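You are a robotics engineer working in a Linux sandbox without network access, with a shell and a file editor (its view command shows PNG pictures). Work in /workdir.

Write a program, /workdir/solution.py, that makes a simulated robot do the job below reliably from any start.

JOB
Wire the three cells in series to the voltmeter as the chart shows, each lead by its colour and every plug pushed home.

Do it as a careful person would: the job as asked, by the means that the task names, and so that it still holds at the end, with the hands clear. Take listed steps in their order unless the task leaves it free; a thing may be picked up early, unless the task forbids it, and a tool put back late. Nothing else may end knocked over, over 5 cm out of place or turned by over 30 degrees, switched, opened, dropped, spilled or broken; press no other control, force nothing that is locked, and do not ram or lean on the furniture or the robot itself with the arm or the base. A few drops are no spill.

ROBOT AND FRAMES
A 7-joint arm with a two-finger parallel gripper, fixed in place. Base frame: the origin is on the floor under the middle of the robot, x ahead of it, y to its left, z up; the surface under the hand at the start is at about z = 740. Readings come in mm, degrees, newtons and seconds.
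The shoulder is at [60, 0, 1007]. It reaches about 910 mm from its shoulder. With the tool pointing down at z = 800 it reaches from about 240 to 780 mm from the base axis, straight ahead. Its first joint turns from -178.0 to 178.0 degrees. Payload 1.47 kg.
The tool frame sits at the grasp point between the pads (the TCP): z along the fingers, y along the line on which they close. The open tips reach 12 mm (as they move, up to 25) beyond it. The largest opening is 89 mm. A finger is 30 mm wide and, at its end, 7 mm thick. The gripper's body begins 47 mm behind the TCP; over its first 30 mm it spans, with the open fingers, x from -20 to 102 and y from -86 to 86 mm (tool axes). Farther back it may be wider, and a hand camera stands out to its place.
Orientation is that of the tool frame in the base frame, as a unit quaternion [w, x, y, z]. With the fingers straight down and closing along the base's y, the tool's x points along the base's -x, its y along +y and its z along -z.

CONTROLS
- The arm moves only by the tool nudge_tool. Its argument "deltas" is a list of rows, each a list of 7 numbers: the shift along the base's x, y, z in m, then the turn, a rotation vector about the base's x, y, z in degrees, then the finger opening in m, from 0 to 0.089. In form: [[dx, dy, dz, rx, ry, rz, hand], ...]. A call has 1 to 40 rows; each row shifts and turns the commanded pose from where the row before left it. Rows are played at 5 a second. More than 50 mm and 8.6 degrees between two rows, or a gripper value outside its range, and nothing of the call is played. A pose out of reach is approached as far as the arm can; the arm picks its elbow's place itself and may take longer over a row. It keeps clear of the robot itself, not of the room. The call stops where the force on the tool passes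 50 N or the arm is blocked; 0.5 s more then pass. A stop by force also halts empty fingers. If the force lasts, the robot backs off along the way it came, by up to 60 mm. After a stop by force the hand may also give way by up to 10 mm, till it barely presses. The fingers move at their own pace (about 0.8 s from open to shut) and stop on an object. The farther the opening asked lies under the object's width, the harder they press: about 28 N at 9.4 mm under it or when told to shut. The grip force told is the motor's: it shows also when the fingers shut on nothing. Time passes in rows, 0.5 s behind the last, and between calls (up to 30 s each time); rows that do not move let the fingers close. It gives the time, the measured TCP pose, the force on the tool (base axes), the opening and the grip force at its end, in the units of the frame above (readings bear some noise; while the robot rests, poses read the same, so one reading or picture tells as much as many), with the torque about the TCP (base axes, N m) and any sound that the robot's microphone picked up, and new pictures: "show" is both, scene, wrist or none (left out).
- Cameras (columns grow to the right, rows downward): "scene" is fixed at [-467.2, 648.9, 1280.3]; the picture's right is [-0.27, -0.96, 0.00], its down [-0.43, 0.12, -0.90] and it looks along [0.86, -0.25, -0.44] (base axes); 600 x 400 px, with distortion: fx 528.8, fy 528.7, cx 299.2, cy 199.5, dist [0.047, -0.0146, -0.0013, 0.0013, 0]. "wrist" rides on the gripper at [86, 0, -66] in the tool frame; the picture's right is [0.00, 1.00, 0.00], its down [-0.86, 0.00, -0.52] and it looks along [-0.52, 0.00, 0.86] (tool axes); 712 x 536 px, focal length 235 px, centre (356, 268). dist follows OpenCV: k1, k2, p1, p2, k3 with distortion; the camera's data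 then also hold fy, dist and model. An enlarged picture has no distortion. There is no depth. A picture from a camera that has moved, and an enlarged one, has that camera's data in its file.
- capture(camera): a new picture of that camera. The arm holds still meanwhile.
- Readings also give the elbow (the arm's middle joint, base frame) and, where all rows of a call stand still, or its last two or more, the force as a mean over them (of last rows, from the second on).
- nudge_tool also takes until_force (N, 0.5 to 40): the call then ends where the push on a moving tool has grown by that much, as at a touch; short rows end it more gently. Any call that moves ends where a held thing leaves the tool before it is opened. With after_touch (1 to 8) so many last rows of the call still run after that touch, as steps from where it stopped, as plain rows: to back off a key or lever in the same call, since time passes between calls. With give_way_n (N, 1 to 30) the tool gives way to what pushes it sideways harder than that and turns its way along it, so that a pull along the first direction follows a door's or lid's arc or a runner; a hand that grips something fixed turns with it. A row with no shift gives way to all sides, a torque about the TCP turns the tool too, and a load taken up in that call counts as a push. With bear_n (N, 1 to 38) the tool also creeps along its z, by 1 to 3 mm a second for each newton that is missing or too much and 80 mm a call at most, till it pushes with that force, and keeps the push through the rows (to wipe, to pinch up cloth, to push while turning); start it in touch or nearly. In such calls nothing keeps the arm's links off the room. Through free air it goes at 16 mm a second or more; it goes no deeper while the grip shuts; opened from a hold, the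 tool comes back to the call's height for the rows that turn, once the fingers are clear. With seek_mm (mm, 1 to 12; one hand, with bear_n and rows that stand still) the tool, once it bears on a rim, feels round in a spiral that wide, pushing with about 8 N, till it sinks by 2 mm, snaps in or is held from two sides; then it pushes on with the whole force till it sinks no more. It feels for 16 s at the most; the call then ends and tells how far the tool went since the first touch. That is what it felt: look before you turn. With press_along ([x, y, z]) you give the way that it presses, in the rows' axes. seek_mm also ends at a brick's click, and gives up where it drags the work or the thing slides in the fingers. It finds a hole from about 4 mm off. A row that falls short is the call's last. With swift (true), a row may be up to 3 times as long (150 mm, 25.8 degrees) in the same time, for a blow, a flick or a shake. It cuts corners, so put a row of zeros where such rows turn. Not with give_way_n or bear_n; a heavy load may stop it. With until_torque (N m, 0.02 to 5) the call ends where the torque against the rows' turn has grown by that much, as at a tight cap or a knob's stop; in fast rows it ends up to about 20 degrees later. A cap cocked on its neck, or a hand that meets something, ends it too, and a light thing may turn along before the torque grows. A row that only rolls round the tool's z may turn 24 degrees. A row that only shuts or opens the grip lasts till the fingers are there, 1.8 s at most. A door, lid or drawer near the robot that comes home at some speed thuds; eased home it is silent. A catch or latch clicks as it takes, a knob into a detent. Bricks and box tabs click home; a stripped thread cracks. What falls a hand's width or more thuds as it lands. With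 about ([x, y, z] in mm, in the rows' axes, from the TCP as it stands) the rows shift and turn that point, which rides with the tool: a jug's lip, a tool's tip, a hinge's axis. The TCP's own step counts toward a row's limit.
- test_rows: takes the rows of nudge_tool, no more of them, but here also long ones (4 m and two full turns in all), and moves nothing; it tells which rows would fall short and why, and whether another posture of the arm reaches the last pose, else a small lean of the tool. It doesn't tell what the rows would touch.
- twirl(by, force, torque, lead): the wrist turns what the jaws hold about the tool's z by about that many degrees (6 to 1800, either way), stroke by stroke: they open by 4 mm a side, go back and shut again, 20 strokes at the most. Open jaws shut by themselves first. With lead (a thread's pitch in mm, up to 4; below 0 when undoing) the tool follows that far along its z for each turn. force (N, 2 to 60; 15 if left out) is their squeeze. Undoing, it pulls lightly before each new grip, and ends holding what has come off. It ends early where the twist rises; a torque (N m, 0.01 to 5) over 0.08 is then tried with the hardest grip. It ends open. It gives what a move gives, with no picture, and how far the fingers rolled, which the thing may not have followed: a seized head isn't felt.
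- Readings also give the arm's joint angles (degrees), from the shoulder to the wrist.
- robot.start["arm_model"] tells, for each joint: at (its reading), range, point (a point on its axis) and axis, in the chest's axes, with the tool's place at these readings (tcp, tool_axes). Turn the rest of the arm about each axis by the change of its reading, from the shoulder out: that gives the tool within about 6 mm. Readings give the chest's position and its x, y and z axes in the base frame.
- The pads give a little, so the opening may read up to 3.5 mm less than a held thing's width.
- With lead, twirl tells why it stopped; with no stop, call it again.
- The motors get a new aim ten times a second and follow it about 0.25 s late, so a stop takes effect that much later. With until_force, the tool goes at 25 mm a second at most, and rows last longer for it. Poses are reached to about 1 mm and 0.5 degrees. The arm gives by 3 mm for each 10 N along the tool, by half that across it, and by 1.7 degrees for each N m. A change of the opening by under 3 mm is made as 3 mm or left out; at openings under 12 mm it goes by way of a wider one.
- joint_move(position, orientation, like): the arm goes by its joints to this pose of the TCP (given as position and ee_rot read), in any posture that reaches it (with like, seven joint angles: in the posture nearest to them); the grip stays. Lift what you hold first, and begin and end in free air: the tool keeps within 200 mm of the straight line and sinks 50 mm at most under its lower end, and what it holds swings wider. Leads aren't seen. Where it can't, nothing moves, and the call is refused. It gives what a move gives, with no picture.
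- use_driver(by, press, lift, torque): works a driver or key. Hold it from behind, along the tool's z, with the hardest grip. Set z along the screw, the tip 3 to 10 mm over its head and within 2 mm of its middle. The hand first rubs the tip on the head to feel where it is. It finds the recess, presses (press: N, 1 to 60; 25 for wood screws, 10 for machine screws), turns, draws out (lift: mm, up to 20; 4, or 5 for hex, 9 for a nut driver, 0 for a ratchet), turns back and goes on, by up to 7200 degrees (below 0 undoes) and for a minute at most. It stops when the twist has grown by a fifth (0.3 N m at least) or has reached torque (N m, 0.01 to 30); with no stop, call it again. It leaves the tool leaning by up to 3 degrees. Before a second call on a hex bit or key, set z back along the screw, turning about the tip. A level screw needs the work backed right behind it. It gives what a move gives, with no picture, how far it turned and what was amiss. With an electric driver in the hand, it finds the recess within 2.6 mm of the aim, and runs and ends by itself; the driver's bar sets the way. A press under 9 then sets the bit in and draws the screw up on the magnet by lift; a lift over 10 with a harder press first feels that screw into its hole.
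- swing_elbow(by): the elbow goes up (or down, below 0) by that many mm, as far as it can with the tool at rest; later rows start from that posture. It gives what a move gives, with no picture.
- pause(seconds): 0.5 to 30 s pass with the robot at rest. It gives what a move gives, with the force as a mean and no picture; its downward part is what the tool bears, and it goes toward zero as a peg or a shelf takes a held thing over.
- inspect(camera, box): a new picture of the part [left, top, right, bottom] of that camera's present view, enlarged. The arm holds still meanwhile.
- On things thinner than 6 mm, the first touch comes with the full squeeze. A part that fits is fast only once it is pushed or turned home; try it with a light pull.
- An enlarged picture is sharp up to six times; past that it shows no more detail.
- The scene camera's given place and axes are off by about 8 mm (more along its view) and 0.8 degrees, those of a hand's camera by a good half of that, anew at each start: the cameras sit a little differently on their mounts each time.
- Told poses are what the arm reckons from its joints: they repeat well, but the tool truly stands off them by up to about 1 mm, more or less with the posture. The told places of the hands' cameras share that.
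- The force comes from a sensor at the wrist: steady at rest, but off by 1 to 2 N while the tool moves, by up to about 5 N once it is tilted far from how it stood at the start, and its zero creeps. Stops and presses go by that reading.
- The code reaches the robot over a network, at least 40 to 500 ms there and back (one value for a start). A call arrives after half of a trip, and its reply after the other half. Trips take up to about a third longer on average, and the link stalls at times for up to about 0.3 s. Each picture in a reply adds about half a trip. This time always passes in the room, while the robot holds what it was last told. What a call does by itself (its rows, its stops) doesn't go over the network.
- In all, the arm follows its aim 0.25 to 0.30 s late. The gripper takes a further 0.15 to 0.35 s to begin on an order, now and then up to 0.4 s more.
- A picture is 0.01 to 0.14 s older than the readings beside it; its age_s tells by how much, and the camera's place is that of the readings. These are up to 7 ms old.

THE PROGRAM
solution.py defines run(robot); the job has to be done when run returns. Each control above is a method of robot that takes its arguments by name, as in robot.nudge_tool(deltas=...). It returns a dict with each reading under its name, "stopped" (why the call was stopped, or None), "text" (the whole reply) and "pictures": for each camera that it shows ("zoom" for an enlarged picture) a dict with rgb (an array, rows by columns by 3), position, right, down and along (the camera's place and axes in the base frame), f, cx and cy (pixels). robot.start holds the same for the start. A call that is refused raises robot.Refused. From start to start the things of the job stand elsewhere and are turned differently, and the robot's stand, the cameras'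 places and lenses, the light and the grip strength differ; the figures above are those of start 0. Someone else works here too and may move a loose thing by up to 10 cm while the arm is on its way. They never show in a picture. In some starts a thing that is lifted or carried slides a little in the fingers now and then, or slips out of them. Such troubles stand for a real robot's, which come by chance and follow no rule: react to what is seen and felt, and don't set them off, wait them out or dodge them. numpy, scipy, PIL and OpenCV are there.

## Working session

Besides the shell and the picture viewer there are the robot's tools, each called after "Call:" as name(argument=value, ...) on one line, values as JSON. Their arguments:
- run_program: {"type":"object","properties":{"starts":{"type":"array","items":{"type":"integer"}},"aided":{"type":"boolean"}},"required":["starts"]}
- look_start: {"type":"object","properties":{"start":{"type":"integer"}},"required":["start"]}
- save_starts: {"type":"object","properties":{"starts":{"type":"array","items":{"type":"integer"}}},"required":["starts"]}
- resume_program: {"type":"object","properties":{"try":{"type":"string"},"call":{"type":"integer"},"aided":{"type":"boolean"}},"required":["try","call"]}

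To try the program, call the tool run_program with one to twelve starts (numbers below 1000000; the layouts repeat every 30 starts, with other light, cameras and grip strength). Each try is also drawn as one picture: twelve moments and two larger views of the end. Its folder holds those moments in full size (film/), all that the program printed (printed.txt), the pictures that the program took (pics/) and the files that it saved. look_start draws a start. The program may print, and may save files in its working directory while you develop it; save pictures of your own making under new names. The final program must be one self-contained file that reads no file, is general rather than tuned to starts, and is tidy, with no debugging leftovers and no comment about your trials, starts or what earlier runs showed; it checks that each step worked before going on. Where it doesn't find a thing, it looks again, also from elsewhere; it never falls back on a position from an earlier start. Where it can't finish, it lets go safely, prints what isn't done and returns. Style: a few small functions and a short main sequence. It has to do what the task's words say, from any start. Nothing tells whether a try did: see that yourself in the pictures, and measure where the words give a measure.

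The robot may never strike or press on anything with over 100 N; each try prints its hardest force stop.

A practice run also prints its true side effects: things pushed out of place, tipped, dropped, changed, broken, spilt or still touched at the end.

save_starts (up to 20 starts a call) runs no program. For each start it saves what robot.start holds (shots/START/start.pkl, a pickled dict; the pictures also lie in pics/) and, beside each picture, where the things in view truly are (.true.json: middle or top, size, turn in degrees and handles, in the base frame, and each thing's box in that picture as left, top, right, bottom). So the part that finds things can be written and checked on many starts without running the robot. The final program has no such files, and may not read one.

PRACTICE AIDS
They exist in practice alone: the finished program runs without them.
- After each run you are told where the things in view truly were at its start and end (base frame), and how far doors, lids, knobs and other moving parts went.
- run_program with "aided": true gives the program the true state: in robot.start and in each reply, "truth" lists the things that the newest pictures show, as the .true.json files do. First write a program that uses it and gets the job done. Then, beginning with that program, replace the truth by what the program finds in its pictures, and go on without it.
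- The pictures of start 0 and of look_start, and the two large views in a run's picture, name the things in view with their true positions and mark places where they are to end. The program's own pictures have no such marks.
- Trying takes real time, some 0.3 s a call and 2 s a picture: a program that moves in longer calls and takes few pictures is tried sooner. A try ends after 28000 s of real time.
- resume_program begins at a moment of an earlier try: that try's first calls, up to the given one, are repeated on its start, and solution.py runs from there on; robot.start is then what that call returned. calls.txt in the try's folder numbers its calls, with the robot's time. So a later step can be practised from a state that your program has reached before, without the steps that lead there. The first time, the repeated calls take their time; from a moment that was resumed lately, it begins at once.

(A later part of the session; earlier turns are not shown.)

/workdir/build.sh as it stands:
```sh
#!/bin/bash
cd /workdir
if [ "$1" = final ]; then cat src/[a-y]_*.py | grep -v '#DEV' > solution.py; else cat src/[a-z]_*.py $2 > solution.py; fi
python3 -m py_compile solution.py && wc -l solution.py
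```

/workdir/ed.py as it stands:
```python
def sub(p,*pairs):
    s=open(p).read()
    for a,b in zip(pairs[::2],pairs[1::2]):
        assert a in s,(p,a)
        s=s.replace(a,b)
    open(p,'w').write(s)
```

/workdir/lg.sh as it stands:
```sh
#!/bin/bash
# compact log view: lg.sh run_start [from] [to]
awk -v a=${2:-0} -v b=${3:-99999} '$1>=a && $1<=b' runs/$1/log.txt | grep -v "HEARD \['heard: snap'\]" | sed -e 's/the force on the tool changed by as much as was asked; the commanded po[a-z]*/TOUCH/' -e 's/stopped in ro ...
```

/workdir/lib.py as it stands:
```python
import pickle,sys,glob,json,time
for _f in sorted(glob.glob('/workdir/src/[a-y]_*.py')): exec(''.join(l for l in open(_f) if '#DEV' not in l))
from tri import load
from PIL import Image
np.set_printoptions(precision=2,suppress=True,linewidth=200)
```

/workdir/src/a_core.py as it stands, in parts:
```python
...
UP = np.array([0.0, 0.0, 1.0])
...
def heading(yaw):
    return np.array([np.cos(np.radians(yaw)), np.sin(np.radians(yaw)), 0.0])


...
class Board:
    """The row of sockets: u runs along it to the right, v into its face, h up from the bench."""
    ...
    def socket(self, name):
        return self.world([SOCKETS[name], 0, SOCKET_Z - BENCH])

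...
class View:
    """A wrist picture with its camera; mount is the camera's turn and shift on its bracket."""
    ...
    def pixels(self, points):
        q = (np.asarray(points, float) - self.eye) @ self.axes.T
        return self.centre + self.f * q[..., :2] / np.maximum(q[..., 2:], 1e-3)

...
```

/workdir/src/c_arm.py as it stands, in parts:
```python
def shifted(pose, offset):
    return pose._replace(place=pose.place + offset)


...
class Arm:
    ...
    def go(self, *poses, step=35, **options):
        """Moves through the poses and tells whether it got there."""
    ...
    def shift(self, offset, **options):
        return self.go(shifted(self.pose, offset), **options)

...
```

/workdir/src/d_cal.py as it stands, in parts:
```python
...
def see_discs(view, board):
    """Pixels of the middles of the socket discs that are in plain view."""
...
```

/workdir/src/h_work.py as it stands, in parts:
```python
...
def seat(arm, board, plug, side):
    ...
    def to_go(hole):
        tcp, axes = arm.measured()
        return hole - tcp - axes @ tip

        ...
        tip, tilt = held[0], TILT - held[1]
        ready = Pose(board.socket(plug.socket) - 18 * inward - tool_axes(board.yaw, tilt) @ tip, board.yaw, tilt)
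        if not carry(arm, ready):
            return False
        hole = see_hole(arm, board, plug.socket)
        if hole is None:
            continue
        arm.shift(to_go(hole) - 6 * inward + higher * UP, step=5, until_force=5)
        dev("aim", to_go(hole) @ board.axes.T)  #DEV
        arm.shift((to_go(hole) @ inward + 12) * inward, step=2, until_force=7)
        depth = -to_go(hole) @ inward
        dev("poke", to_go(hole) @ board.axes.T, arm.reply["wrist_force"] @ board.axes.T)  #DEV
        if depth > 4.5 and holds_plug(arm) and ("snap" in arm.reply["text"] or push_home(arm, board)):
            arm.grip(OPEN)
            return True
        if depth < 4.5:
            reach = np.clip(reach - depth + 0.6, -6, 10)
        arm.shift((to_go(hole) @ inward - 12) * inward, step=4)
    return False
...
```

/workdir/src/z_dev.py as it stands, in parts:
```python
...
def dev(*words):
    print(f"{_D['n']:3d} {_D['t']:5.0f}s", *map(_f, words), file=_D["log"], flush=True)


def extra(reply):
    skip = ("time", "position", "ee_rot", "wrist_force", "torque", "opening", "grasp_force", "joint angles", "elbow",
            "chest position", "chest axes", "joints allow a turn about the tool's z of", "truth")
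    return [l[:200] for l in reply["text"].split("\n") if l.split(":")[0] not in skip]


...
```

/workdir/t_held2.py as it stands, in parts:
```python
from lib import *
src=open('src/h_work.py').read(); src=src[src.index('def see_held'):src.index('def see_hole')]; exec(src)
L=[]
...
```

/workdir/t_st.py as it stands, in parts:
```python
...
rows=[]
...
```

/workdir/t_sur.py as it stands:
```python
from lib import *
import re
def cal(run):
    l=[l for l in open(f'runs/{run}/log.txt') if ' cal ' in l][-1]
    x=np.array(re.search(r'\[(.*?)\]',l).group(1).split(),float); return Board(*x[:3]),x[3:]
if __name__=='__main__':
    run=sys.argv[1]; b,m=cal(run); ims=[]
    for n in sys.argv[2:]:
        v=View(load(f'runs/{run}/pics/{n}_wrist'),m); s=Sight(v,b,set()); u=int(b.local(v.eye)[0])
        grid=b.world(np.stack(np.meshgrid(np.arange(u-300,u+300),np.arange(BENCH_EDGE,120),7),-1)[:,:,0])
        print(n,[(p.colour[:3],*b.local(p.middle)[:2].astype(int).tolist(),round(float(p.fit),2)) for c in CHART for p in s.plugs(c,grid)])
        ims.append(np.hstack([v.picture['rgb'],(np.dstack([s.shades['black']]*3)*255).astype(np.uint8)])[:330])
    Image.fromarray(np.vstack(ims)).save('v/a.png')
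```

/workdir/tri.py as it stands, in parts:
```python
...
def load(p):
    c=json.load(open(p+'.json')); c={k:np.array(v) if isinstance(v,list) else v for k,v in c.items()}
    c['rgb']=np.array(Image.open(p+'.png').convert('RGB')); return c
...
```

```bash
cd /workdir && cat >> t_st.py <<'E'
for i,r in enumerate(rows):
    if r['out']=='miss' and r['run'][:3]=='023':
        nx=rows[i+1] if i+1<len(rows) and not rows[i+1]['first'] else {}
        print(r['run'][-2:],r['n'],r['col'][:3],'1st' if r['first'] else '   ','p',r['p'],'edge',r['edge'],'y',r['y'],'z',r['z'],'d',r['d'],'dz',r['dz'],'| next',nx.get('p'),nx.get('edge'),nx.get('y'),nx.get('z'),nx.get('d'),nx.get('out'))
E
python3 t_st.py 023 | tail -42
```

```text
023_start67 o22 f32 mss o32 o22 mss o22 o22 mss ok v -26.8
023_start68 o22 o22 nne mss mss o22 mss o22 o22 ok v -25.8
023_start72 mss o22 nne o22 o22 o22 o22 o22 o22 ok v -27.2
47 66 red 1st p -0.2 edge -1.4 y 0.0 z 0.4 d 0.6 dz 0.2 | next -1.0 -1.3 0.1 0.3 10.4 ok22
48 56 red 1st p -0.3 edge -5.0 y -1.2 z -3.2 d 0.5 dz 0.5 | next -1.0 -4.7 -1.1 -3.1 7.1 ok22
48 83 red 1st p 0.7 edge -3.5 y -0.8 z -1.4 d 0.6 dz 0.5 | next -0.1 -3.3 -0.8 -1.4 10.4 ok22
48 111 blu 1st p 0.7 edge -2.8 y -1.1 z -0.8 d -0.9 dz 0.6 | next 0.9 -3.5 -0.4 -1.4 7.9 ok22
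48 138 blu 1st p 0.1 edge -3.9 y -0.8 z -2.0 d -0.1 dz 0.6 | next 0.9 -4.3 -0.9 -2.2 7.0 ok22
48 207 bla 1st p 0.4 edge -0.7 y -0.9 z 1.2 d 3.0 dz -0.5 | next 0.8 0.3 -0.7 2.4 -3.7 miss
48 214 bla     p 0.8 edge 0.3 y -0.7 z 2.4 d -3.7 dz -0.2 | next 0.4 -1.2 -0.6 0.7 10.7 ok22
50 178 yel 1st p 0.9 edge -0.1 y -1.0 z 1.9 d -0.6 dz 0.3 | next 0.9 -0.5 -0.4 1.4 1.2 miss
50 185 yel     p 0.9 edge -0.5 y -0.4 z 1.4 d 1.2 dz 0.4 | next 1.1 0.8 -0.3 2.8 7.1 ok22
50 212 bla 1st p 0.8 edge -0.4 y -0.2 z 1.5 d 1.0 dz -0.6 | next 0.9 -0.3 -0.4 1.6 6.1 ok22
50 239 bla 1st p 0.6 edge -0.9 y -0.5 z 1.0 d -0.8 dz 0.2 | next 0.6 -1.4 -0.3 0.4 7.4 ok22
51 147 yel 1st p 1.4 edge -1.3 y -1.5 z 1.5 d -0.7 dz 0.0 | next 0.3 -1.2 -1.4 1.3 7.5 ok22
51 174 yel 1st p -2.4 edge -4.0 y -1.1 z -2.1 d 1.3 dz -0.2 | next -2.7 -3.9 -0.8 -2.1 6.5 ok22
52 92 blu 1st p 2.1 edge -0.9 y -0.2 z 2.0 d 0.9 dz 0.0 | next 2.1 -0.5 0.2 2.4 4.0 miss
52 99 blu     p 2.1 edge -0.5 y 0.2 z 2.4 d 4.0 dz -0.4 | next 1.9 0.6 0.0 3.5 3.6 miss
52 106 blu     p 1.9 edge 0.6 y 0.0 z 3.5 d 3.6 dz -1.4 | next 1.5 1.7 -0.2 4.6 -7.1 miss
52 113 blu     p 1.5 edge 1.7 y -0.2 z 4.6 d -7.1 dz 2.8 | next None None None None None None
52 216 yel 1st p 3.4 edge -0.8 y -0.1 z 2.4 d -0.2 dz 0.3 | next 2.4 -1.5 -0.6 1.4 10.8 ok22
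53 205 bla 1st p 1.4 edge -1.6 y 0.7 z 1.0 d -2.5 dz -0.6 | next -0.9 -3.0 0.6 -1.1 8.2 ok22
57 82 red 1st p -1.3 edge -4.2 y 0.7 z -2.6 d -1.1 dz 0.2 | next -1.3 -4.7 0.6 -3.2 7.5 ok22
57 140 blu     p 1.4 edge -2.6 y 0.6 z -0.3 d 4.0 dz -0.2 | next 0.2 -1.5 0.6 0.5 3.4 miss
57 147 blu     p 0.2 edge -1.5 y 0.6 z 0.5 d 3.4 dz -0.8 | next 0.4 -0.3 0.4 1.9 -7.6 miss
57 154 blu     p 0.4 edge -0.3 y 0.4 z 1.9 d -7.6 dz 2.9 | next None None None None None None
57 198 blu 1st p 0.2 edge -3.4 y 0.2 z -1.4 d -0.5 dz 0.4 | next -0.3 -4.1 0.2 -2.3 7.3 ok22
57 298 bla 1st p -0.3 edge -1.7 y 0.9 z 0.1 d 2.8 dz 0.6 | next 2.3 -0.6 0.7 2.0 0.4 miss
57 305 bla     p 2.3 edge -0.6 y 0.7 z 2.0 d 0.4 dz -1.1 | next 2.8 -0.6 0.6 2.1 2.6 miss
57 312 bla     p 2.8 edge -0.6 y 0.6 z 2.1 d 2.6 dz -2.0 | next 2.7 -0.1 0.8 2.6 -6.9 miss
57 319 bla     p 2.7 edge -0.1 y 0.8 z 2.6 d -6.9 dz 3.2 | next None None None None None None
57 341 bla 1st p 0.1 edge -1.8 y 0.3 z 0.1 d -1.7 dz 0.4 | next -0.3 -2.7 0.5 -1.0 8.4 ok22
65 108 blu 1st p 0.4 edge -1.1 y 0.4 z 1.1 d 0.2 dz -0.4 | next -0.0 -1.2 0.6 0.9 9.7 ok22
67 112 red 1st p 0.5 edge -3.0 y -0.7 z -1.2 d 0.0 dz -0.4 | next 0.4 -3.5 -0.6 -1.7 6.7 ok22
67 184 yel 1st p 0.9 edge -1.5 y -0.4 z 0.3 d -0.8 dz 0.1 | next 0.8 -2.0 -0.1 -0.2 0.5 miss
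67 191 yel     p 0.8 edge -2.0 y -0.1 z -0.2 d 0.5 dz 1.0 | next 0.9 -1.7 -0.4 0.1 10.5 ok22
67 258 bla 1st p 1.3 edge -0.6 y -0.4 z 1.3 d 0.7 dz -0.1 | next 1.2 -0.5 -0.6 1.4 6.5 ok22
68 106 bla 1st p 0.7 edge -1.0 y 0.1 z 0.9 d -0.1 dz -0.6 | next -1.0 -2.2 -0.4 -0.9 7.1 ok22
68 135 blu 1st p -2.1 edge -0.0 y -0.2 z 1.1 d 1.3 dz 0.2 | next -2.1 -0.0 -0.2 1.1 8.1 ok22
68 202 yel 1st p -7.2 edge -0.8 y -0.4 z -1.1 d 2.4 dz 0.2 | next -7.2 -0.0 -0.1 -0.2 -0.3 miss
68 209 yel     p -7.2 edge -0.0 y -0.1 z -0.2 d -0.3 dz -0.2 | next -7.2 -0.3 -0.4 -0.5 10.2 ok22
72 44 red 1st p 2.3 edge -4.5 y -0.2 z -1.9 d 0.1 dz 0.5 | next 3.1 -5.2 0.1 -2.4 6.9 ok22
```

```bash
cd /workdir && cat > probe.py <<'E'

def run(robot):
    inward = heading(45)
    p0 = np.array(robot.start["position"])
    r = robot.nudge_tool(deltas=[[*(inward * 0.0018), 0, 0, 0, 0]] * 10, until_force=13)
    print("13 N:", np.round((r["position"] - p0) @ inward - 6, 1), r["stopped"], r["wrist_force"], "snap" in r["text"])
E
./build.sh dev probe.py; grep -E "^(59|60) " runs/023_start48/calls.txt; ./lg.sh 023_start48 56 60 | cut -c1-100;  ./lg.sh 023_start72 44 48 | cut -c1-100; ./lg.sh 023_start48 111 115 | cut -c1-100
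```

```text
1180 solution.py
59 210.3 s nudge_tool
60 212.4 s nudge_tool
 56 204s held red edge -5.0 pin 3.4 fill 45 fit 0.85 p -0.3 reach 0.0 y -1.2 z -3.2 true None None o
 58 208s hole Cu3 0.11 -0.51 0.90
 59 210s aim [0.8 5.8 0.2]
 60 212s move row 6: TOUCH left [7.6 9.3 0. ] F [-0.5, -0.5, 0.8] J [60 20 -15 125 14 20 169] o 14.0
 60 212s poke [-0.2 -0.5 0.5] [-0. -0.7 0.8]
 44 160s held red edge -4.5 pin 4.1 fill 47 fit 0.85 p 2.3 reach 0.0 y -0.2 z -1.9 true None None o 
 46 164s hole Cu3 -0.06 -0.53 0.87
 47 166s aim [0.1 5.3 0.2]
 48 168s move row 6: TOUCH left [8.9 7.3 -0.5] F [0.4, -0.2, -0.3] J [44 23 -15 120 24 24 145] o 14.
 48 168s poke [-0.3 -0.1 0.5] [0.4 0.1 -0.3]
111 374s held blue edge -2.8 pin 3.4 fill 56 fit 0.85 p 0.7 reach 0.0 y -1.1 z -0.8 true None None o
113 379s hole Cu2 -0.18 -0.61 0.85
114 381s aim [-0.1 6.1 0.6]
115 383s move row 6: TOUCH left [10.3 9. 0.3] F [-0.3, -0.2, 0.9] J [63 22 -4 122 -6 22 -160] o 14.0
115 383s poke [-0.4 0.9 0.6] [-0.1 -0.4 0.9]
```

Call:
resume_program(try="023_start48", call=59)

```text
start 48: the program ran to its end; ended at 213 s after 1 calls; force stops 0; side effects: red test lead a is still touched; picture: runs/024_start48/film.png
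truly, at the start (base frame, mm): yellow test lead middle [399.0, 234.0, 745.0]; yellow banana plug middle [410.0, 336.0, 747.0], turned -41.0 degrees; yellow banana plug middle [496.0, 254.0, 747.0], turned -41.0 degrees; blue test lead middle [279.0, 428.0, 744.0]; blue banana plug middle [274.0, 511.0, 747.0], turned -48.0 degrees; blue banana plug middle [396.0, 456.0, 747.0], turned -52.0 degrees; red test lead middle [327.0, 380.0, 743.0]; red banana plug middle [310.0, 481.0, 747.0], turned -23.0 degrees; red banana plug middle [416.0, 425.0, 747.0], turned -27.0 degrees; black test lead middle [236.0, 343.0, 742.0]; black banana plug middle [44.0, 643.0, 747.0], turned -35.0 degrees; black banana plug middle [583.0, 262.0, 747.0], turned -35.0 degrees
truly, at the end (base frame, mm): yellow test lead middle [567.0, 85.0, 744.0]; yellow banana plug middle [586.0, 178.0, 748.0], turned -47.0 degrees; yellow banana plug middle [652.0, 116.0, 747.0], turned -30.0 degrees; blue test lead middle [271.0, 412.0, 743.0]; blue banana plug middle [276.0, 511.0, 747.0], turned -35.0 degrees; blue banana plug middle [361.0, 445.0, 747.0], turned -30.0 degrees; red test lead middle [415.0, 293.0, 754.0]; red banana plug middle [460.0, 394.0, 786.0], turned -45.0 degrees; red banana plug middle [494.0, 283.0, 747.0], turned -44.0 degrees; black test lead middle [236.0, 343.0, 742.0]; black banana plug middle [44.0, 643.0, 747.0], turned -35.0 degrees; black banana plug middle [583.0, 262.0, 747.0], turned -35.0 degrees; wiring chart middle [537.0, 711.0, 873.0], turned -48.0 degrees
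13 N: 0.3 stopped in row 8: the force on the tool changed by as much as was asked; the commanded pose now lies on the row's line, as far along as the tool got [-0.3, -0.1, 0.1] False
```

```bash
cd /workdir && python3 - <<'E'
import json,glob
f=glob.glob('shots/18/**/*wrist*.true.json',recursive=True)[0]
T=json.load(open(f)); T=T if isinstance(T,list) else T.get('things',T)
for t in T[:14]: print(str(t)[:260])
E
grep -h " held " runs/019_*/log.txt | cut -c10-150 | head -24
```

```text
{'name': 'yellow test lead', 'centre': [399.0, 234.0, 745.0], 'corners': [[353.0, 256.0, 744.0], [416.0, 186.0, 746.0], [480.0, 235.0, 747.0], [393.0, 316.0, 747.0]], 'top_z': 747.0, 'box': [244, 168, 321, 244]}
{'name': 'yellow banana plug', 'centre': [410.0, 336.0, 747.0], 'size': [14.0, 14.0, 55.0], 'yaw': -41.0, 'tilt': 90, 'foot_top_z': [740.0, 754.0], 'box': [320, 194, 347, 217]}
{'name': 'yellow banana plug', 'centre': [496.0, 254.0, 747.0], 'size': [14.0, 14.0, 55.0], 'yaw': -41.0, 'tilt': 90, 'foot_top_z': [740.0, 754.0], 'box': [279, 242, 305, 261]}
{'name': 'blue test lead', 'centre': [279.0, 428.0, 744.0], 'corners': [[219.0, 433.0, 743.0], [320.0, 399.0, 742.0], [376.0, 441.0, 747.0], [255.0, 494.0, 747.0]], 'top_z': 747.0, 'box': [371, 52, 448, 184]}
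{'name': 'blue banana plug', 'centre': [274.0, 511.0, 747.0], 'size': [14.0, 14.0, 55.0], 'yaw': -48.0, 'tilt': 90, 'foot_top_z': [740.0, 754.0], 'box': [445, 86, 468, 124]}
{'name': 'blue banana plug', 'centre': [396.0, 456.0, 747.0], 'size': [14.0, 14.0, 55.0], 'yaw': -52.0, 'tilt': 90, 'foot_top_z': [740.0, 754.0], 'box': [397, 182, 417, 211]}
{'name': 'red test lead', 'centre': [327.0, 380.0, 743.0], 'corners': [[277.0, 385.0, 742.0], [356.0, 341.0, 742.0], [404.0, 403.0, 747.0], [300.0, 458.0, 747.0]], 'top_z': 747.0, 'box': [334, 107, 415, 202]}
{'name': 'red banana plug', 'centre': [310.0, 481.0, 747.0], 'size': [14.0, 14.0, 55.0], 'yaw': -23.0, 'tilt': 90, 'foot_top_z': [740.0, 754.0], 'box': [414, 127, 448, 146]}
{'name': 'red banana plug', 'centre': [416.0, 425.0, 747.0], 'size': [14.0, 14.0, 55.0], 'yaw': -27.0, 'tilt': 90, 'foot_top_z': [740.0, 754.0], 'box': [373, 200, 402, 217]}
{'name': 'black test lead', 'centre': [236.0, 343.0, 742.0], 'corners': [[-26.0, 528.0, 742.0], [494.0, 153.0, 742.0], [568.0, 242.0, 747.0], [29.0, 623.0, 747.0]], 'top_z': 747.0, 'box': [237, 0, 351, 284]}
{'name': 'black banana plug', 'centre': [44.0, 643.0, 747.0], 'size': [14.0, 14.0, 55.0], 'yaw': -35.0, 'tilt': 90, 'foot_top_z': [740.0, 754.0]}
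{'name': 'black banana plug', 'centre': [583.0, 262.0, 747.0], 'size': [14.0, 14.0, 55.0], 'yaw': -35.0, 'tilt': 90, 'foot_top_z': [740.0, 754.0], 'box': [290, 282, 315, 296]}
{'name': 'wiring chart', 'centre': [537.0, 711.0, 873.0], 'size': [420.0, 193.0, 265.0], 'yaw': -48.0, 'tilt': 0, 'foot_top_z': [740.0, 1005.0], 'box': [425, 159, 712, 455]}
s held red edge 0.4 pin 2.7 fill 66 fit 0.84 p 0.3 reach 0.0 y -1.1 z 2.0 true [0.4 1.  1.1] (-45.0, 70) o 14.00 J [ 40  16 -14 120   3  49 1
s held red edge -0.2 pin 2.7 fill 55 fit 0.84 p -0.1 reach 0.0 y -0.8 z 1.3 true [0.5 0.8 1.1] (-45.0, 70) o 14.00 J [ 21  22  -5 111   0  51
s held blue edge -2.2 pin 2.8 fill 57 fit 0.84 p -0.3 reach 0.0 y -0.4 z -0.8 true [-0.2  0.7 -0.4] (-45.0, 70) o 14.00 J [ 60  12 -18 126   
s held blue edge -2.2 pin 2.7 fill 52 fit 0.84 p -0.7 reach 0.0 y -0.8 z -0.9 true [-0.7  0.1 -0.3] (-45.0, 70) o 14.00 J [ 39  13  -6 123   
s held yellow edge -1.3 pin 2.7 fill 63 fit 0.84 p -0.4 reach 0.0 y -2.2 z 0.1 true [-0.6 -1.2  0.1] (-45.0, 70) o 14.00 J [  21   19   40  1
s held yellow edge -0.5 pin 1.4 fill 63 fit 0.76 p -5.4 reach 0.0 y -1.0 z -0.4 true [-0.4 -0.2  1.3] (-45.0, 66) o 14.00 J [  24   13   26  
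s held black edge -0.4 pin 2.9 fill 68 fit 0.83 p 0.7 reach 0.0 y -0.2 z 1.3 true [0.7 0.8 1.3] (-45.0, 70) o 14.00 J [ 12  27   0 104  -4  5
s held black edge 0.3 pin 2.7 fill 72 fit 0.84 p 0.4 reach 0.0 y -0.8 z 1.9 true [1.4 0.  0.6] (-45.0, 70) o 14.00 J [  60   17    7  118    
s held black edge -0.2 pin 2.7 fill 69 fit 0.84 p 0.3 reach 1.4 y -0.9 z 1.3 true [1.5 0.2 1.1] (-45.0, 70) o 14.00 J [  60   17    7  118   
s held red edge -0.6 pin 2.7 fill 64 fit 0.84 p -0.2 reach 0.0 y -1.2 z 0.9 true [-0.6 -1.3  1.4] (-45.0, 70) o 13.90 J [ 36  13  -4 123   0 
s held red edge -1.6 pin 4.7 fill 61 fit 0.85 p 7.5 reach 0.0 y -1.3 z 2.0 true [-3.8 -0.5  0.3] (-129.0, 76) o 13.90 J [ 38  19 -18 116   5 
s held red edge 0.5 pin 3.4 fill 68 fit 1.00 p 0.0 reach 0.0 y 0.0 z 2.8 true [ 0.2 -0.8  1.4] (-68.0, 70) o 19.60 J [ 68  28 -50 115  24  54
s held red edge 0.4 pin 3.4 fill 68 fit 1.00 p 0.0 reach 0.1 y 0.0 z 2.7 true [-0.6 -1.2  2. ] (-66.0, 73) o 19.60 J [ 67  27 -50 116  23  53
s held blue edge 0.1 pin 2.7 fill 69 fit 0.84 p 0.1 reach 0.0 y -0.9 z 1.6 true [ 0.5 -0.5  0.6] (-45.0, 70) o 13.90 J [ 40  12  -1 126  -1  
s held blue edge -0.1 pin 2.7 fill 68 fit 0.84 p 0.1 reach 0.3 y -0.6 z 1.4 true [ 0.7 -0.1  0.8] (-45.0, 70) o 13.90 J [ 47  12  -8 125   1 
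s held blue edge -0.0 pin 2.7 fill 67 fit 0.84 p 0.0 reach 0.0 y -1.1 z 1.5 true [ 5.5 -0.7 -1.3] (-46.0, 71) o 13.90 J [  43   12    6  126 
s held blue edge -2.4 pin 3.1 fill 54 fit 0.85 p 1.3 reach 6.2 y -0.9 z -0.7 true [ 6.  -0.4 -1.6] (-45.0, 72) o 13.90 J [  41   11    9  126
s held yellow edge -3.5 pin 2.0 fill 43 fit 0.81 p -4.3 reach 0.0 y -0.9 z -3.1 true [ 0.9 -0.7 -2.1] (-45.0, 68) o 13.90 J [  22   14   35  
s held yellow edge -1.2 pin 2.7 fill 63 fit 0.84 p -0.5 reach 0.0 y -0.7 z 0.2 true [ 4.7 -0.3 -1.5] (-45.0, 70) o 13.90 J [  50   17   16  1
s held yellow edge -3.3 pin 2.7 fill 53 fit 0.84 p -0.7 reach 4.0 y -1.1 z -2.1 true [ 4.2 -1.  -1.2] (-45.0, 70) o 13.90 J [  48   17   19  
s held black edge 0.3 pin 2.7 fill 72 fit 0.84 p 0.2 reach 0.0 y -0.6 z 1.9 true [ 1.5 -1.1  1.1] (-45.0, 70) o 13.90 J [  68   20    3  114 
s held black edge -1.0 pin 2.7 fill 65 fit 0.84 p -0.4 reach 0.0 y -0.6 z 0.4 true [ 0.8 -0.5 -0.6] (-45.0, 70) o 13.90 J [ 27  23 -12 110   
s held black edge -1.0 pin 2.7 fill 65 fit 0.84 p -0.4 reach 0.4 y -0.8 z 0.4 true [ 0.5 -0.8 -0.4] (-45.0, 70) o 13.90 J [ 28  23 -13 110   
s held red edge -1.0 pin 3.9 fill 64 fit 0.85 p 2.3 reach 0.0 y 0.8 z 1.7 true [ 1.7 -0.1  1.5] (-45.0, 72) o 13.90 J [ 53  21 -15 114   6  5
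```

```bash
cd /workdir && cat > probe.py <<'E'

def run(robot):
    b = Board(0, 0, 45)
    inward = heading(45)
    p0 = np.array(robot.start["position"])
    def rel(r): return np.round((r["position"] - p0) @ b.axes.T, 1)
    r = robot.nudge_tool(deltas=[[*(inward * 0.0018), 0, 0, 0, 0]] * 10, until_force=6)
    print("poke", rel(r), r["time"])
    r = robot.nudge_tool(deltas=[[0] * 7] * 3, bear_n=24, seek_mm=3, press_along=inward.tolist())
    print("seek", rel(r), r["time"], r["stopped"], r["wrist_force"], extra(r))
E
./build.sh dev probe.py
```

```text
1184 solution.py
```

Call:
resume_program(try="023_start48", call=59)

```text
start 48: the program ran to its end; ended at 216 s after 2 calls; force stops 0; side effects: red test lead a is still touched; picture: runs/025_start48/film.png
truly, at the start (base frame, mm): yellow test lead middle [399.0, 234.0, 745.0]; yellow banana plug middle [410.0, 336.0, 747.0], turned -41.0 degrees; yellow banana plug middle [496.0, 254.0, 747.0], turned -41.0 degrees; blue test lead middle [279.0, 428.0, 744.0]; blue banana plug middle [274.0, 511.0, 747.0], turned -48.0 degrees; blue banana plug middle [396.0, 456.0, 747.0], turned -52.0 degrees; red test lead middle [327.0, 380.0, 743.0]; red banana plug middle [310.0, 481.0, 747.0], turned -23.0 degrees; red banana plug middle [416.0, 425.0, 747.0], turned -27.0 degrees; black test lead middle [236.0, 343.0, 742.0]; black banana plug middle [44.0, 643.0, 747.0], turned -35.0 degrees; black banana plug middle [583.0, 262.0, 747.0], turned -35.0 degrees
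truly, at the end (base frame, mm): yellow test lead middle [567.0, 85.0, 744.0]; yellow banana plug middle [586.0, 178.0, 748.0], turned -47.0 degrees; yellow banana plug middle [652.0, 116.0, 747.0], turned -30.0 degrees; blue test lead middle [271.0, 412.0, 743.0]; blue banana plug middle [276.0, 511.0, 747.0], turned -35.0 degrees; blue banana plug middle [361.0, 445.0, 747.0], turned -30.0 degrees; red test lead middle [418.0, 301.0, 755.0]; red banana plug middle [468.0, 402.0, 787.0], turned -45.0 degrees; red banana plug middle [496.0, 283.0, 747.0], turned -49.0 degrees; black test lead middle [236.0, 343.0, 742.0]; black banana plug middle [44.0, 643.0, 747.0], turned -35.0 degrees; black banana plug middle [583.0, 262.0, 747.0], turned -35.0 degrees; wiring chart middle [537.0, 711.0, 873.0], turned -48.0 degrees
poke [ 1.1  6.4 -0.4] 212.4
seek [ 1.1 19.4  1.5] 215.8 stopped in row 3: it sank and bears again, or is held from two sides; the commanded pose is now the measured one [-0.1, -0.4, -1.9] ['mean force: [-6.88, -7.45, 2.69]', 'the tool went since the first touch: [9.3, 9.0, 1.6]', 'stopped in row 3: it sank and bears again, or is held from two sides; the commanded pose is now the measured one']
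```

```bash
cd /workdir && cat > probe.py <<'E'

def dev_scan(arm, board, to_go, hole):
    inward = board.axes[1]
    base = shifted(arm.pose, -1 * inward)
    for name, way, fixed, offs in (("z", UP, 0 * UP, (0.5, 1.5, -0.5, 1, 0, 2, -1, 2.5, -1.5)), ("u", board.axes[0], 0.7 * UP, (0, 1, -1, 0.5, -0.5, 1.5, -1.5))):
        out = {}
        for o in offs:
            at = shifted(base, o * way + fixed)
            arm.go(at, at, step=5)
            arm.shift(13 * inward, step=2, until_force=5)
            out[o] = -to_go(hole) @ inward
            arm.shift((to_go(hole) @ inward - 7) * inward, step=5)
        dev("SCAN", name, *[f"{out[o]:5.1f}" for o in sorted(out)])
    arm.go(shifted(base, inward + 0.7 * UP), step=5)
E
python3 - <<'E'
from ed import sub
sub('src/h_work.py','''        dev("aim", to_go(hole) @ board.axes.T)  #DEV
''','''        dev("aim", to_go(hole) @ board.axes.T)  #DEV
        if "dev_scan" in globals() and not reach: dev_scan(arm, board, to_go, hole)  #DEV
''')
E
./build.sh dev probe.py
```

```text
1189 solution.py
```

Call:
run_program(starts=[48,57,55])

```text
start 48: the program ran to its end; ended at 1354 s after 630 calls; force stops 0; side effects: none; picture: runs/026_start48/film.png
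truly, at the start (base frame, mm): yellow test lead middle [399.0, 234.0, 745.0]; yellow banana plug middle [410.0, 336.0, 747.0], turned -41.0 degrees; yellow banana plug middle [496.0, 254.0, 747.0], turned -41.0 degrees; blue test lead middle [279.0, 428.0, 744.0]; blue banana plug middle [274.0, 511.0, 747.0], turned -48.0 degrees; blue banana plug middle [396.0, 456.0, 747.0], turned -52.0 degrees; red test lead middle [327.0, 380.0, 743.0]; red banana plug middle [310.0, 481.0, 747.0], turned -23.0 degrees; red banana plug middle [416.0, 425.0, 747.0], turned -27.0 degrees; black test lead middle [236.0, 343.0, 742.0]; black banana plug middle [44.0, 643.0, 747.0], turned -35.0 degrees; black banana plug middle [583.0, 262.0, 747.0], turned -35.0 degrees
truly, at the end (base frame, mm): yellow test lead middle [250.0, 520.0, 762.0]; yellow banana plug middle [274.0, 603.0, 786.0], turned -45.0 degrees; yellow banana plug middle [335.0, 543.0, 786.0], turned -46.0 degrees; blue test lead middle [347.0, 420.0, 765.0]; blue banana plug middle [373.0, 504.0, 786.0], turned -45.0 degrees; blue banana plug middle [434.0, 444.0, 786.0], turned -45.0 degrees; red test lead middle [453.0, 317.0, 763.0]; red banana plug middle [472.0, 406.0, 786.0], turned -45.0 degrees; red banana plug middle [543.0, 334.0, 786.0], turned -45.0 degrees; black test lead middle [261.0, 347.0, 749.0]; black banana plug middle [236.0, 642.0, 786.0], turned -45.0 degrees; black banana plug middle [582.0, 296.0, 786.0], turned -45.0 degrees
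rounds 9 0.0 -0.2 0.2 0.2 0.0 0.0 0.0 0.0
All eight plugs are home.

start 57: the program ran to its end; ended at 1249 s after 616 calls; force stops 0; side effects: none; picture: runs/026_start57/film.png
truly, at the start (base frame, mm): yellow test lead middle [437.0, 153.0, 743.0]; yellow banana plug middle [470.0, 248.0, 747.0], turned -56.0 degrees; yellow banana plug middle [538.0, 149.0, 747.0], turned -56.0 degrees; blue test lead middle [122.0, 422.0, 743.0]; blue banana plug middle [169.0, 511.0, 747.0], turned -64.0 degrees; blue banana plug middle [221.0, 403.0, 747.0], turned -64.0 degrees; red test lead middle [233.0, 336.0, 743.0]; red banana plug middle [303.0, 409.0, 747.0], turned -80.0 degrees; red banana plug middle [323.0, 290.0, 747.0], turned -80.0 degrees; black test lead middle [278.0, 432.0, 743.0]; black banana plug middle [152.0, 752.0, 747.0], turned -54.0 degrees; black banana plug middle [536.0, 215.0, 747.0], turned -54.0 degrees
truly, at the end (base frame, mm): yellow test lead middle [252.0, 448.0, 762.0]; yellow banana plug middle [274.0, 533.0, 786.0], turned -45.0 degrees; yellow banana plug middle [335.0, 472.0, 786.0], turned -45.0 degrees; blue test lead middle [347.0, 348.0, 766.0]; blue banana plug middle [373.0, 434.0, 786.0], turned -45.0 degrees; blue banana plug middle [434.0, 373.0, 786.0], turned -45.0 degrees; red test lead middle [452.0, 246.0, 764.0]; red banana plug middle [472.0, 335.0, 786.0], turned -45.0 degrees; red banana plug middle [543.0, 263.0, 786.0], turned -45.0 degrees; black test lead middle [308.0, 362.0, 752.0]; black banana plug middle [236.0, 571.0, 786.0], turned -45.0 degrees; black banana plug middle [582.0, 225.0, 786.0], turned -45.0 degrees
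rounds 9 -0.5 -0.5 0.2 0.0 0.2 0.0 1.2 0.5
All eight plugs are home.

start 55: the program ran to its end; ended at 1174 s after 612 calls; force stops 0; side effects: none; picture: runs/026_start55/film.png
truly, at the start (base frame, mm): yellow test lead middle [493.0, 154.0, 743.0]; yellow banana plug middle [457.0, 248.0, 747.0], turned -16.0 degrees; yellow banana plug middle [572.0, 216.0, 747.0], turned -16.0 degrees; blue test lead middle [272.0, 481.0, 743.0]; blue banana plug middle [304.0, 576.0, 747.0], turned -56.0 degrees; blue banana plug middle [372.0, 477.0, 747.0], turned -56.0 degrees; red test lead middle [502.0, 287.0, 743.0]; red banana plug middle [486.0, 386.0, 747.0], turned -27.0 degrees; red banana plug middle [593.0, 331.0, 747.0], turned -27.0 degrees; black test lead middle [418.0, 443.0, 744.0]; black banana plug middle [250.0, 712.0, 747.0], turned -50.0 degrees; black banana plug middle [677.0, 208.0, 747.0], turned -50.0 degrees
truly, at the end (base frame, mm): yellow test lead middle [362.0, 478.0, 762.0]; yellow banana plug middle [380.0, 568.0, 786.0], turned -57.0 degrees; yellow banana plug middle [441.0, 507.0, 786.0], turned -45.0 degrees; blue test lead middle [456.0, 383.0, 763.0]; blue banana plug middle [479.0, 469.0, 786.0], turned -45.0 degrees; blue banana plug middle [540.0, 408.0, 786.0], turned -45.0 degrees; red test lead middle [557.0, 279.0, 770.0]; red banana plug middle [578.0, 370.0, 786.0], turned -45.0 degrees; red banana plug middle [650.0, 299.0, 786.0], turned -45.0 degrees; black test lead middle [426.0, 426.0, 752.0]; black banana plug middle [342.0, 606.0, 786.0], turned -45.0 degrees; black banana plug middle [688.0, 260.0, 786.0], turned -45.0 degrees
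rounds 9 -2.8 -3.0 -2.0 -1.8 -0.8 -0.8 0.0 -0.2
All eight plugs are home.
```

```bash
cd /workdir && for s in 48 57 55; do echo == $s; grep -E "SCAN|held|hole|push" runs/026_start$s/log.txt | awk '/held/{h=$4" e"$6" p"$14} /hole/{o=$4" "$5" "$6} /SCAN z/{z=$0; sub(/.*SCAN z/,"",z)} /SCAN u/{u=$0; sub(/.*SCAN u/,"",u); printf "%-22s %-16s z%s | u%s\n",h,o,z,u} /push/{if($0~/False/)print "   ",$0}'; done; grep GAP runs/026_start55/log.txt; grep -E " cal | gap " runs/026_start55/log.txt runs/023_start55/log.txt runs/023_start53/log.txt
```

```text
== 48
red e-4.5 p-1.3        Cu3 -0.11 -0.69  z  -1.2  -1.6   2.7  -0.1  -0.2  -0.1   4.5   4.2   4.2 | u  -0.4  -0.2  -0.3   0.0  -0.1   0.0  -0.1
    113   280s push 22 [333.7 -32.   72.7] [ 0.1 -0.4 -3.5] False
red e-3.3 p1.0         V+ 0.28 -0.56    z  -0.4   3.7   3.4   4.1   3.9   4.1   3.7  -0.5  -1.8 | u   3.8   3.9   4.4   4.0  -1.2   4.0   3.5
    183   416s push 22 [435.5 -32.4  71.9] [ 0.4 -0.8 -0.1] False
blue e-5.0 p0.2        Cu2 0.02 -0.95   z  -1.3  -1.1  -0.3  -0.7   4.3  -0.0   4.2   3.4   3.4 | u  -0.7   0.5  -0.5   3.6   0.0  -0.8   0.3
blue e-4.2 p0.2        Zn3 0.21 -0.68   z  -1.4  -1.7  -0.8  -1.3   0.0   3.9   3.4   3.9   3.6 | u  -1.6   2.5  -1.7   3.7  -0.2   3.5   3.8
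yellow e-4.2 p-0.3     Cu1 -0.04 -0.67  z  -0.8  -1.3   3.1   0.2   3.9   3.7   4.3   4.3  -0.0 | u   2.9   0.1   0.3   0.4   0.0   2.4   4.2
yellow e-4.2 p-3.9     Zn2 0.00 -0.62   z   4.9   4.6   3.8   4.5   4.6   4.7   4.4   3.1  -0.2 | u   1.2   4.8   4.8   1.2   3.4   4.4   4.8
    470  1044s push 22 [139.5 -35.   71.1] [ 1.6 -1.8 -0.3] False
black e-0.8 p-1.2      Zn1 -0.05 -0.79  z  -1.8  -1.9   4.8   2.3  -2.0   2.4   2.1  -1.2   0.5 | u  -2.1  -1.0   2.3  -1.6  -1.6  -1.8  -2.2
    550  1196s push 22 [ -0.3 -33.6  70.1] [ 1. -1.  0.] False
black e-1.9 p0.8       COM -0.08 -0.87  z  -1.7  -1.8  -0.3   0.3   4.0   3.9   4.1   3.8   4.0 | u   3.9   3.7   3.7   3.8   3.9   2.4  -0.3
== 57
black e-2.0 p-0.3      COM -0.07 -0.77  z   2.7   3.4   3.4   3.0   3.3  -2.6  -1.8  -1.6  -2.5 | u   3.5  -1.2   0.9   3.2   3.1   3.0  -1.6
red e-1.4 p0.1         Cu3 -0.06 -0.65  z  -0.6   4.6   3.9   4.1   4.3   4.1   4.0  -0.5  -1.7 | u  -1.5   3.9  -1.4   4.0   4.2   4.3  -0.8
red e-3.4 p-1.1        V+ 0.10 -0.82    z  -2.0  -1.3  -1.5  -1.7   2.4   2.6   3.3  -1.3   3.3 | u   2.4  -2.0   2.9   2.8   1.3   2.6  -1.6
blue e-1.0 p2.1        Cu2 0.12 -0.76   z  -1.5  -0.9   0.3  -0.4   3.9   3.8   3.8   3.8   3.7 | u  -0.6   3.9   3.7   3.9   4.0   3.7   3.5
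    316   665s push 22 [195.5 -32.6  68.4] [ 1.3 -1.1 -0.4] False
blue e-4.4 p-0.3       Zn3 -0.03 -0.56  z  -1.9  -1.4  -0.9  -1.2   2.7   2.3   2.2   3.2   3.1 | u  -1.5  -2.0  -1.9  -1.0  -0.7  -2.2  -1.6
yellow e-0.7 p4.2      Zn2 0.00 -0.56   z  -1.4  -1.8  -0.8   2.5   3.7  -1.6  -0.1  -2.0   1.7 | u  -1.5  -1.5  -1.8  -0.6  -0.4   3.1   2.5
    464   965s push 22 [141.  -31.8  70.8] [ 2.5 -3.2 -0.1] False
yellow e-1.1 p0.0      Cu1 0.15 -0.17   z   0.1   4.8   0.6   1.8   4.3   5.1   4.1  -0.8  -0.9 | u   4.5   4.3   3.9   4.7   3.5   2.6   2.7
    535  1090s push 22 [ 55.9 -35.6  70.7] [ 0.8 -1.2 -1.8] False
black e-1.5 p-0.2      Zn1 -0.08 -0.37  z  -2.2  -1.8   1.2   3.3   3.3  -2.3   1.2  -2.5   3.5 | u   3.5   3.4   3.2   3.5   2.1  -2.2  -2.3
    605  1225s push 22 [  1.7 -32.7  70.4] [-2.   0.3 -2.6] False
== 55
red e-1.3 p0.0         Cu3 2.12 0.38    z  -1.1  -0.7   4.4   1.1   4.3   4.3   4.4   1.3  -1.0 | u  -1.0  -1.1   0.9   0.1   4.9   4.3   3.9
    101   249s push 22 [337.1 -31.5  69.1] [ 1.3 -2.4  0.8] False
red e-3.9 p0.9         V+ 2.18 -0.22    z   3.9   4.3   3.6   3.8   3.9   3.5   3.7  -1.5  -1.7 | u   0.4   3.5   3.9   3.5  -1.6   0.9  -0.9
    171   362s push 22 [438.6 -32.2  72.5] [ 0.  -3.5 -1.6] False
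blue e-2.0 p-0.2       Zn3 2.02 0.12    z   0.8   4.2   5.0   4.7   5.0   4.8   4.3   1.3   0.0 | u   3.5   3.6   4.0   3.8   3.7   3.3  -0.2
    243   518s push 22 [283.6 -33.3  70.5] [ 0.2 -1.2 -0.2] False
blue e-2.4 p0.2        Cu2 1.98 0.67    z   0.2   0.6   1.8   4.1   4.6   4.0   4.6   3.7   3.5 | u   4.7   4.4   4.4   4.3   3.8   4.1   1.2
    313   634s push 22 [197.1 -31.6  71.2] [-1.2 -1.6 -0.3] False
yellow e-3.3 p-0.2     Zn2 2.23 0.81    z   3.1   5.8   6.3   6.1   5.6   5.0   2.6   2.2   4.7 | u   2.2   2.6   5.4   5.7   6.1   5.2   5.5
yellow e-3.2 p3.6      Cu1 2.22 0.69    z   0.7  -0.0   0.6   4.4   4.9   4.5   5.0   4.4   4.2 | u   2.5   4.3   1.0   1.4   1.3   0.2   0.2
    461   912s push 22 [ 57.1 -30.2  72.3] [-0.1  0.1 -2.5] False
black e-1.2 p1.1       COM 2.63 -0.17   z  -2.4   2.5   2.7   1.9   2.6  -1.5   2.5  -3.1   2.4 | u   2.7   2.1  -1.4   0.8  -1.7  -1.5  -2.2
    531  1025s push 22 [492.4 -34.2  70. ] [ 1.  -1.  -0.8] False
black e-3.2 p-0.4      Zn1 2.54 1.50    z   5.7   5.9   6.2   1.9   5.6   4.6   2.0   1.9   2.0 | u   5.2   5.6   5.3   5.1   5.1   5.1   4.8
    601  1150s push 22 [  2.9 -31.   71.2] [ 0.5 -1.9 -1.1] False
606  1168s GAP Cu1 -4.75 81.25 14.75 3.75
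606  1168s GAP Zn1 -5.00 78.75 14.00 3.50
608  1170s GAP Cu2 -4.00 87.75 14.75 3.75
608  1170s GAP Zn2 -3.75 88.00 14.25 3.75
610  1172s GAP Cu3 -2.75 97.00 14.25 3.25
610  1172s GAP Zn3 -2.75 97.00 13.75 3.50
612  1174s GAP V+ -2.00 102.00 14.00 3.25
612  1174s GAP COM -2.25 101.75 14.00 3.50
runs/026_start55/log.txt:  5     6s gap 0.19 24.70 1.35
runs/026_start55/log.txt: 13    14s cal [344.7 613.6  45.4  -0.2  -0.1   0.7  -2.   -2.5  -9.3] [6, 5, 2, 4, 3] 0.78
runs/026_start55/log.txt: 13    14s cal [344.7 613.6  45.4  -0.2  -0.1   0.7  -2.   -2.4  -9.3] [6, 5, 2, 4, 3] 0.78
runs/023_start55/log.txt:  5     6s gap 0.20 24.60 1.60
runs/023_start55/log.txt: 13    13s cal [348.3 612.3  45.1  -0.1   0.5   0.5  -0.8  -2.5  -8.1] [6, 4, 3, 4, 3] 0.68
runs/023_start55/log.txt: 13    13s cal [348.4 612.4  45.1  -0.1   0.5   0.4  -0.8  -2.4  -8. ] [6, 4, 3, 4, 3] 0.68
runs/023_start53/log.txt:  5     6s gap 0.18 26.60 0.60
runs/023_start53/log.txt: 13    14s cal [276.7 542.   45.2  -0.2   0.    0.3  -0.7   2.2   0.1] [6, 5, 3, 3, 3] 0.28
runs/023_start53/log.txt: 13    14s cal [276.1 541.9  45.3  -0.3  -0.    0.4  -0.8   2.   -0.3] [6, 5, 3, 4, 3] 0.29
```

```bash
cd /workdir && grep " cal " runs/02[03]_*/log.txt | awk 'NR%2==0{print $1,$NF}' | tr '\n' ' '; cat > t_x.py <<'E'
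from t_sur import *
ims=[]
for run in sys.argv[1:]:
    b,m=cal(run); fs=sorted(glob.glob(f'runs/{run}/pics/*_wrist.png'))[1:6]
    for f in fs:
        v=View(load(f[:-4]),m); D=see_discs(v,b); out=[]
        for n,px in D.items():
            P=b.socket(n); e=(v.pixels(P)-px)*np.linalg.norm(P-v.eye)/v.f; out.append(f'{n}({e[0]:.1f},{e[1]:.1f})')
        print(run,f[-13:],*out)
        ims.append(cv2.resize(v.picture['rgb'][::-1,::-1],None,fx=.5,fy=.5,interpolation=cv2.INTER_AREA))
Image.fromarray(np.vstack([np.hstack(ims[i:i+5]) for i in range(0,len(ims),5)])).save('v/a.png')
E
echo; python3 t_x.py 026_start55 023_start55 023_start53
```

```text
runs/020_start30/log.txt: 0.12 runs/020_start32/log.txt: 0.12 runs/020_start34/log.txt: 0.06 runs/020_start37/log.txt: 0.16 runs/020_start38/log.txt: 0.06 runs/020_start39/log.txt: 0.10 runs/020_start40/log.txt: 0.22 runs/020_start41/log.txt: 0.13 runs/020_start42/log.txt: 0.17 runs/020_start43/log.txt: 0.10 runs/020_start45/log.txt: 0.14 runs/020_start46/log.txt: 0.12 runs/023_start47/log.txt: 0.11 runs/023_start48/log.txt: 0.13 runs/023_start50/log.txt: 0.13 runs/023_start51/log.txt: 0.11 runs/023_start52/log.txt: 0.11 runs/023_start53/log.txt: 0.29 runs/023_start55/log.txt: 0.68 runs/023_start57/log.txt: 0.11 runs/023_start65/log.txt: 0.24 runs/023_start67/log.txt: 0.19 runs/023_start68/log.txt: 0.31 runs/023_start72/log.txt: 0.15 
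026_start55 003_wrist.png Zn1(-2.4,0.0) Cu1(-1.3,-0.2) Zn2(-0.4,-0.3) Cu2(0.1,-0.4) Zn3(0.4,-0.4) V+(1.0,-0.6)
026_start55 008_wrist.png Zn1(0.1,-0.5) Cu2(-0.0,-0.4) Zn3(-0.4,-0.4) Cu3(-0.6,-0.4) V+(-1.0,-0.5)
026_start55 011_wrist.png Cu1(-1.6,-1.9) Zn2(-0.4,-1.7)
026_start55 013_wrist.png Cu2(1.4,-0.7) Zn3(1.8,-0.8) Cu3(2.0,-0.9) V+(1.9,-0.7)
026_start55 015_wrist.png Zn3(-2.9,1.8) Cu3(-2.0,1.4) V+(-1.7,1.1)
023_start55 003_wrist.png Zn1(-0.2,-0.1) Cu1(-0.2,0.0) Zn2(-0.2,0.1) Cu2(-0.1,0.0) Zn3(0.1,0.0) V+(1.0,-0.2)
023_start55 008_wrist.png Zn1(-3.9,0.1) Zn3(-0.8,0.5) Cu3(-0.2,0.7) V+(0.9,0.7)
023_start55 010_wrist.png Cu1(3.0,-0.9) Zn2(1.9,-0.7) Zn3(2.3,-1.0)
023_start55 013_wrist.png Cu2(0.6,0.2) Zn3(0.2,0.3) Cu3(0.2,0.1) V+(0.6,-0.1)
023_start55 015_wrist.png Zn3(-1.4,0.4) Cu3(-0.8,0.3) V+(0.0,0.2)
023_start53 003_wrist.png Zn1(-0.2,0.8) Cu1(-0.2,0.7) Zn2(0.1,0.6) Cu2(0.2,0.7) Zn3(0.4,0.7) V+(0.6,0.6)
023_start53 008_wrist.png Zn1(0.1,0.5) Cu2(0.8,0.5) Zn3(-0.0,0.2) Cu3(0.2,0.2) V+(0.6,-0.3)
023_start53 010_wrist.png Cu1(-0.4,-0.1) Zn2(-0.3,-0.0) Zn3(-0.3,0.1)
023_start53 013_wrist.png Cu2(0.7,0.2) Zn3(0.9,0.2) Cu3(1.1,0.1) V+(1.1,0.2)
023_start53 015_wrist.png Zn3(-0.5,1.2) Cu3(-0.1,1.1) V+(0.2,1.0)
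```

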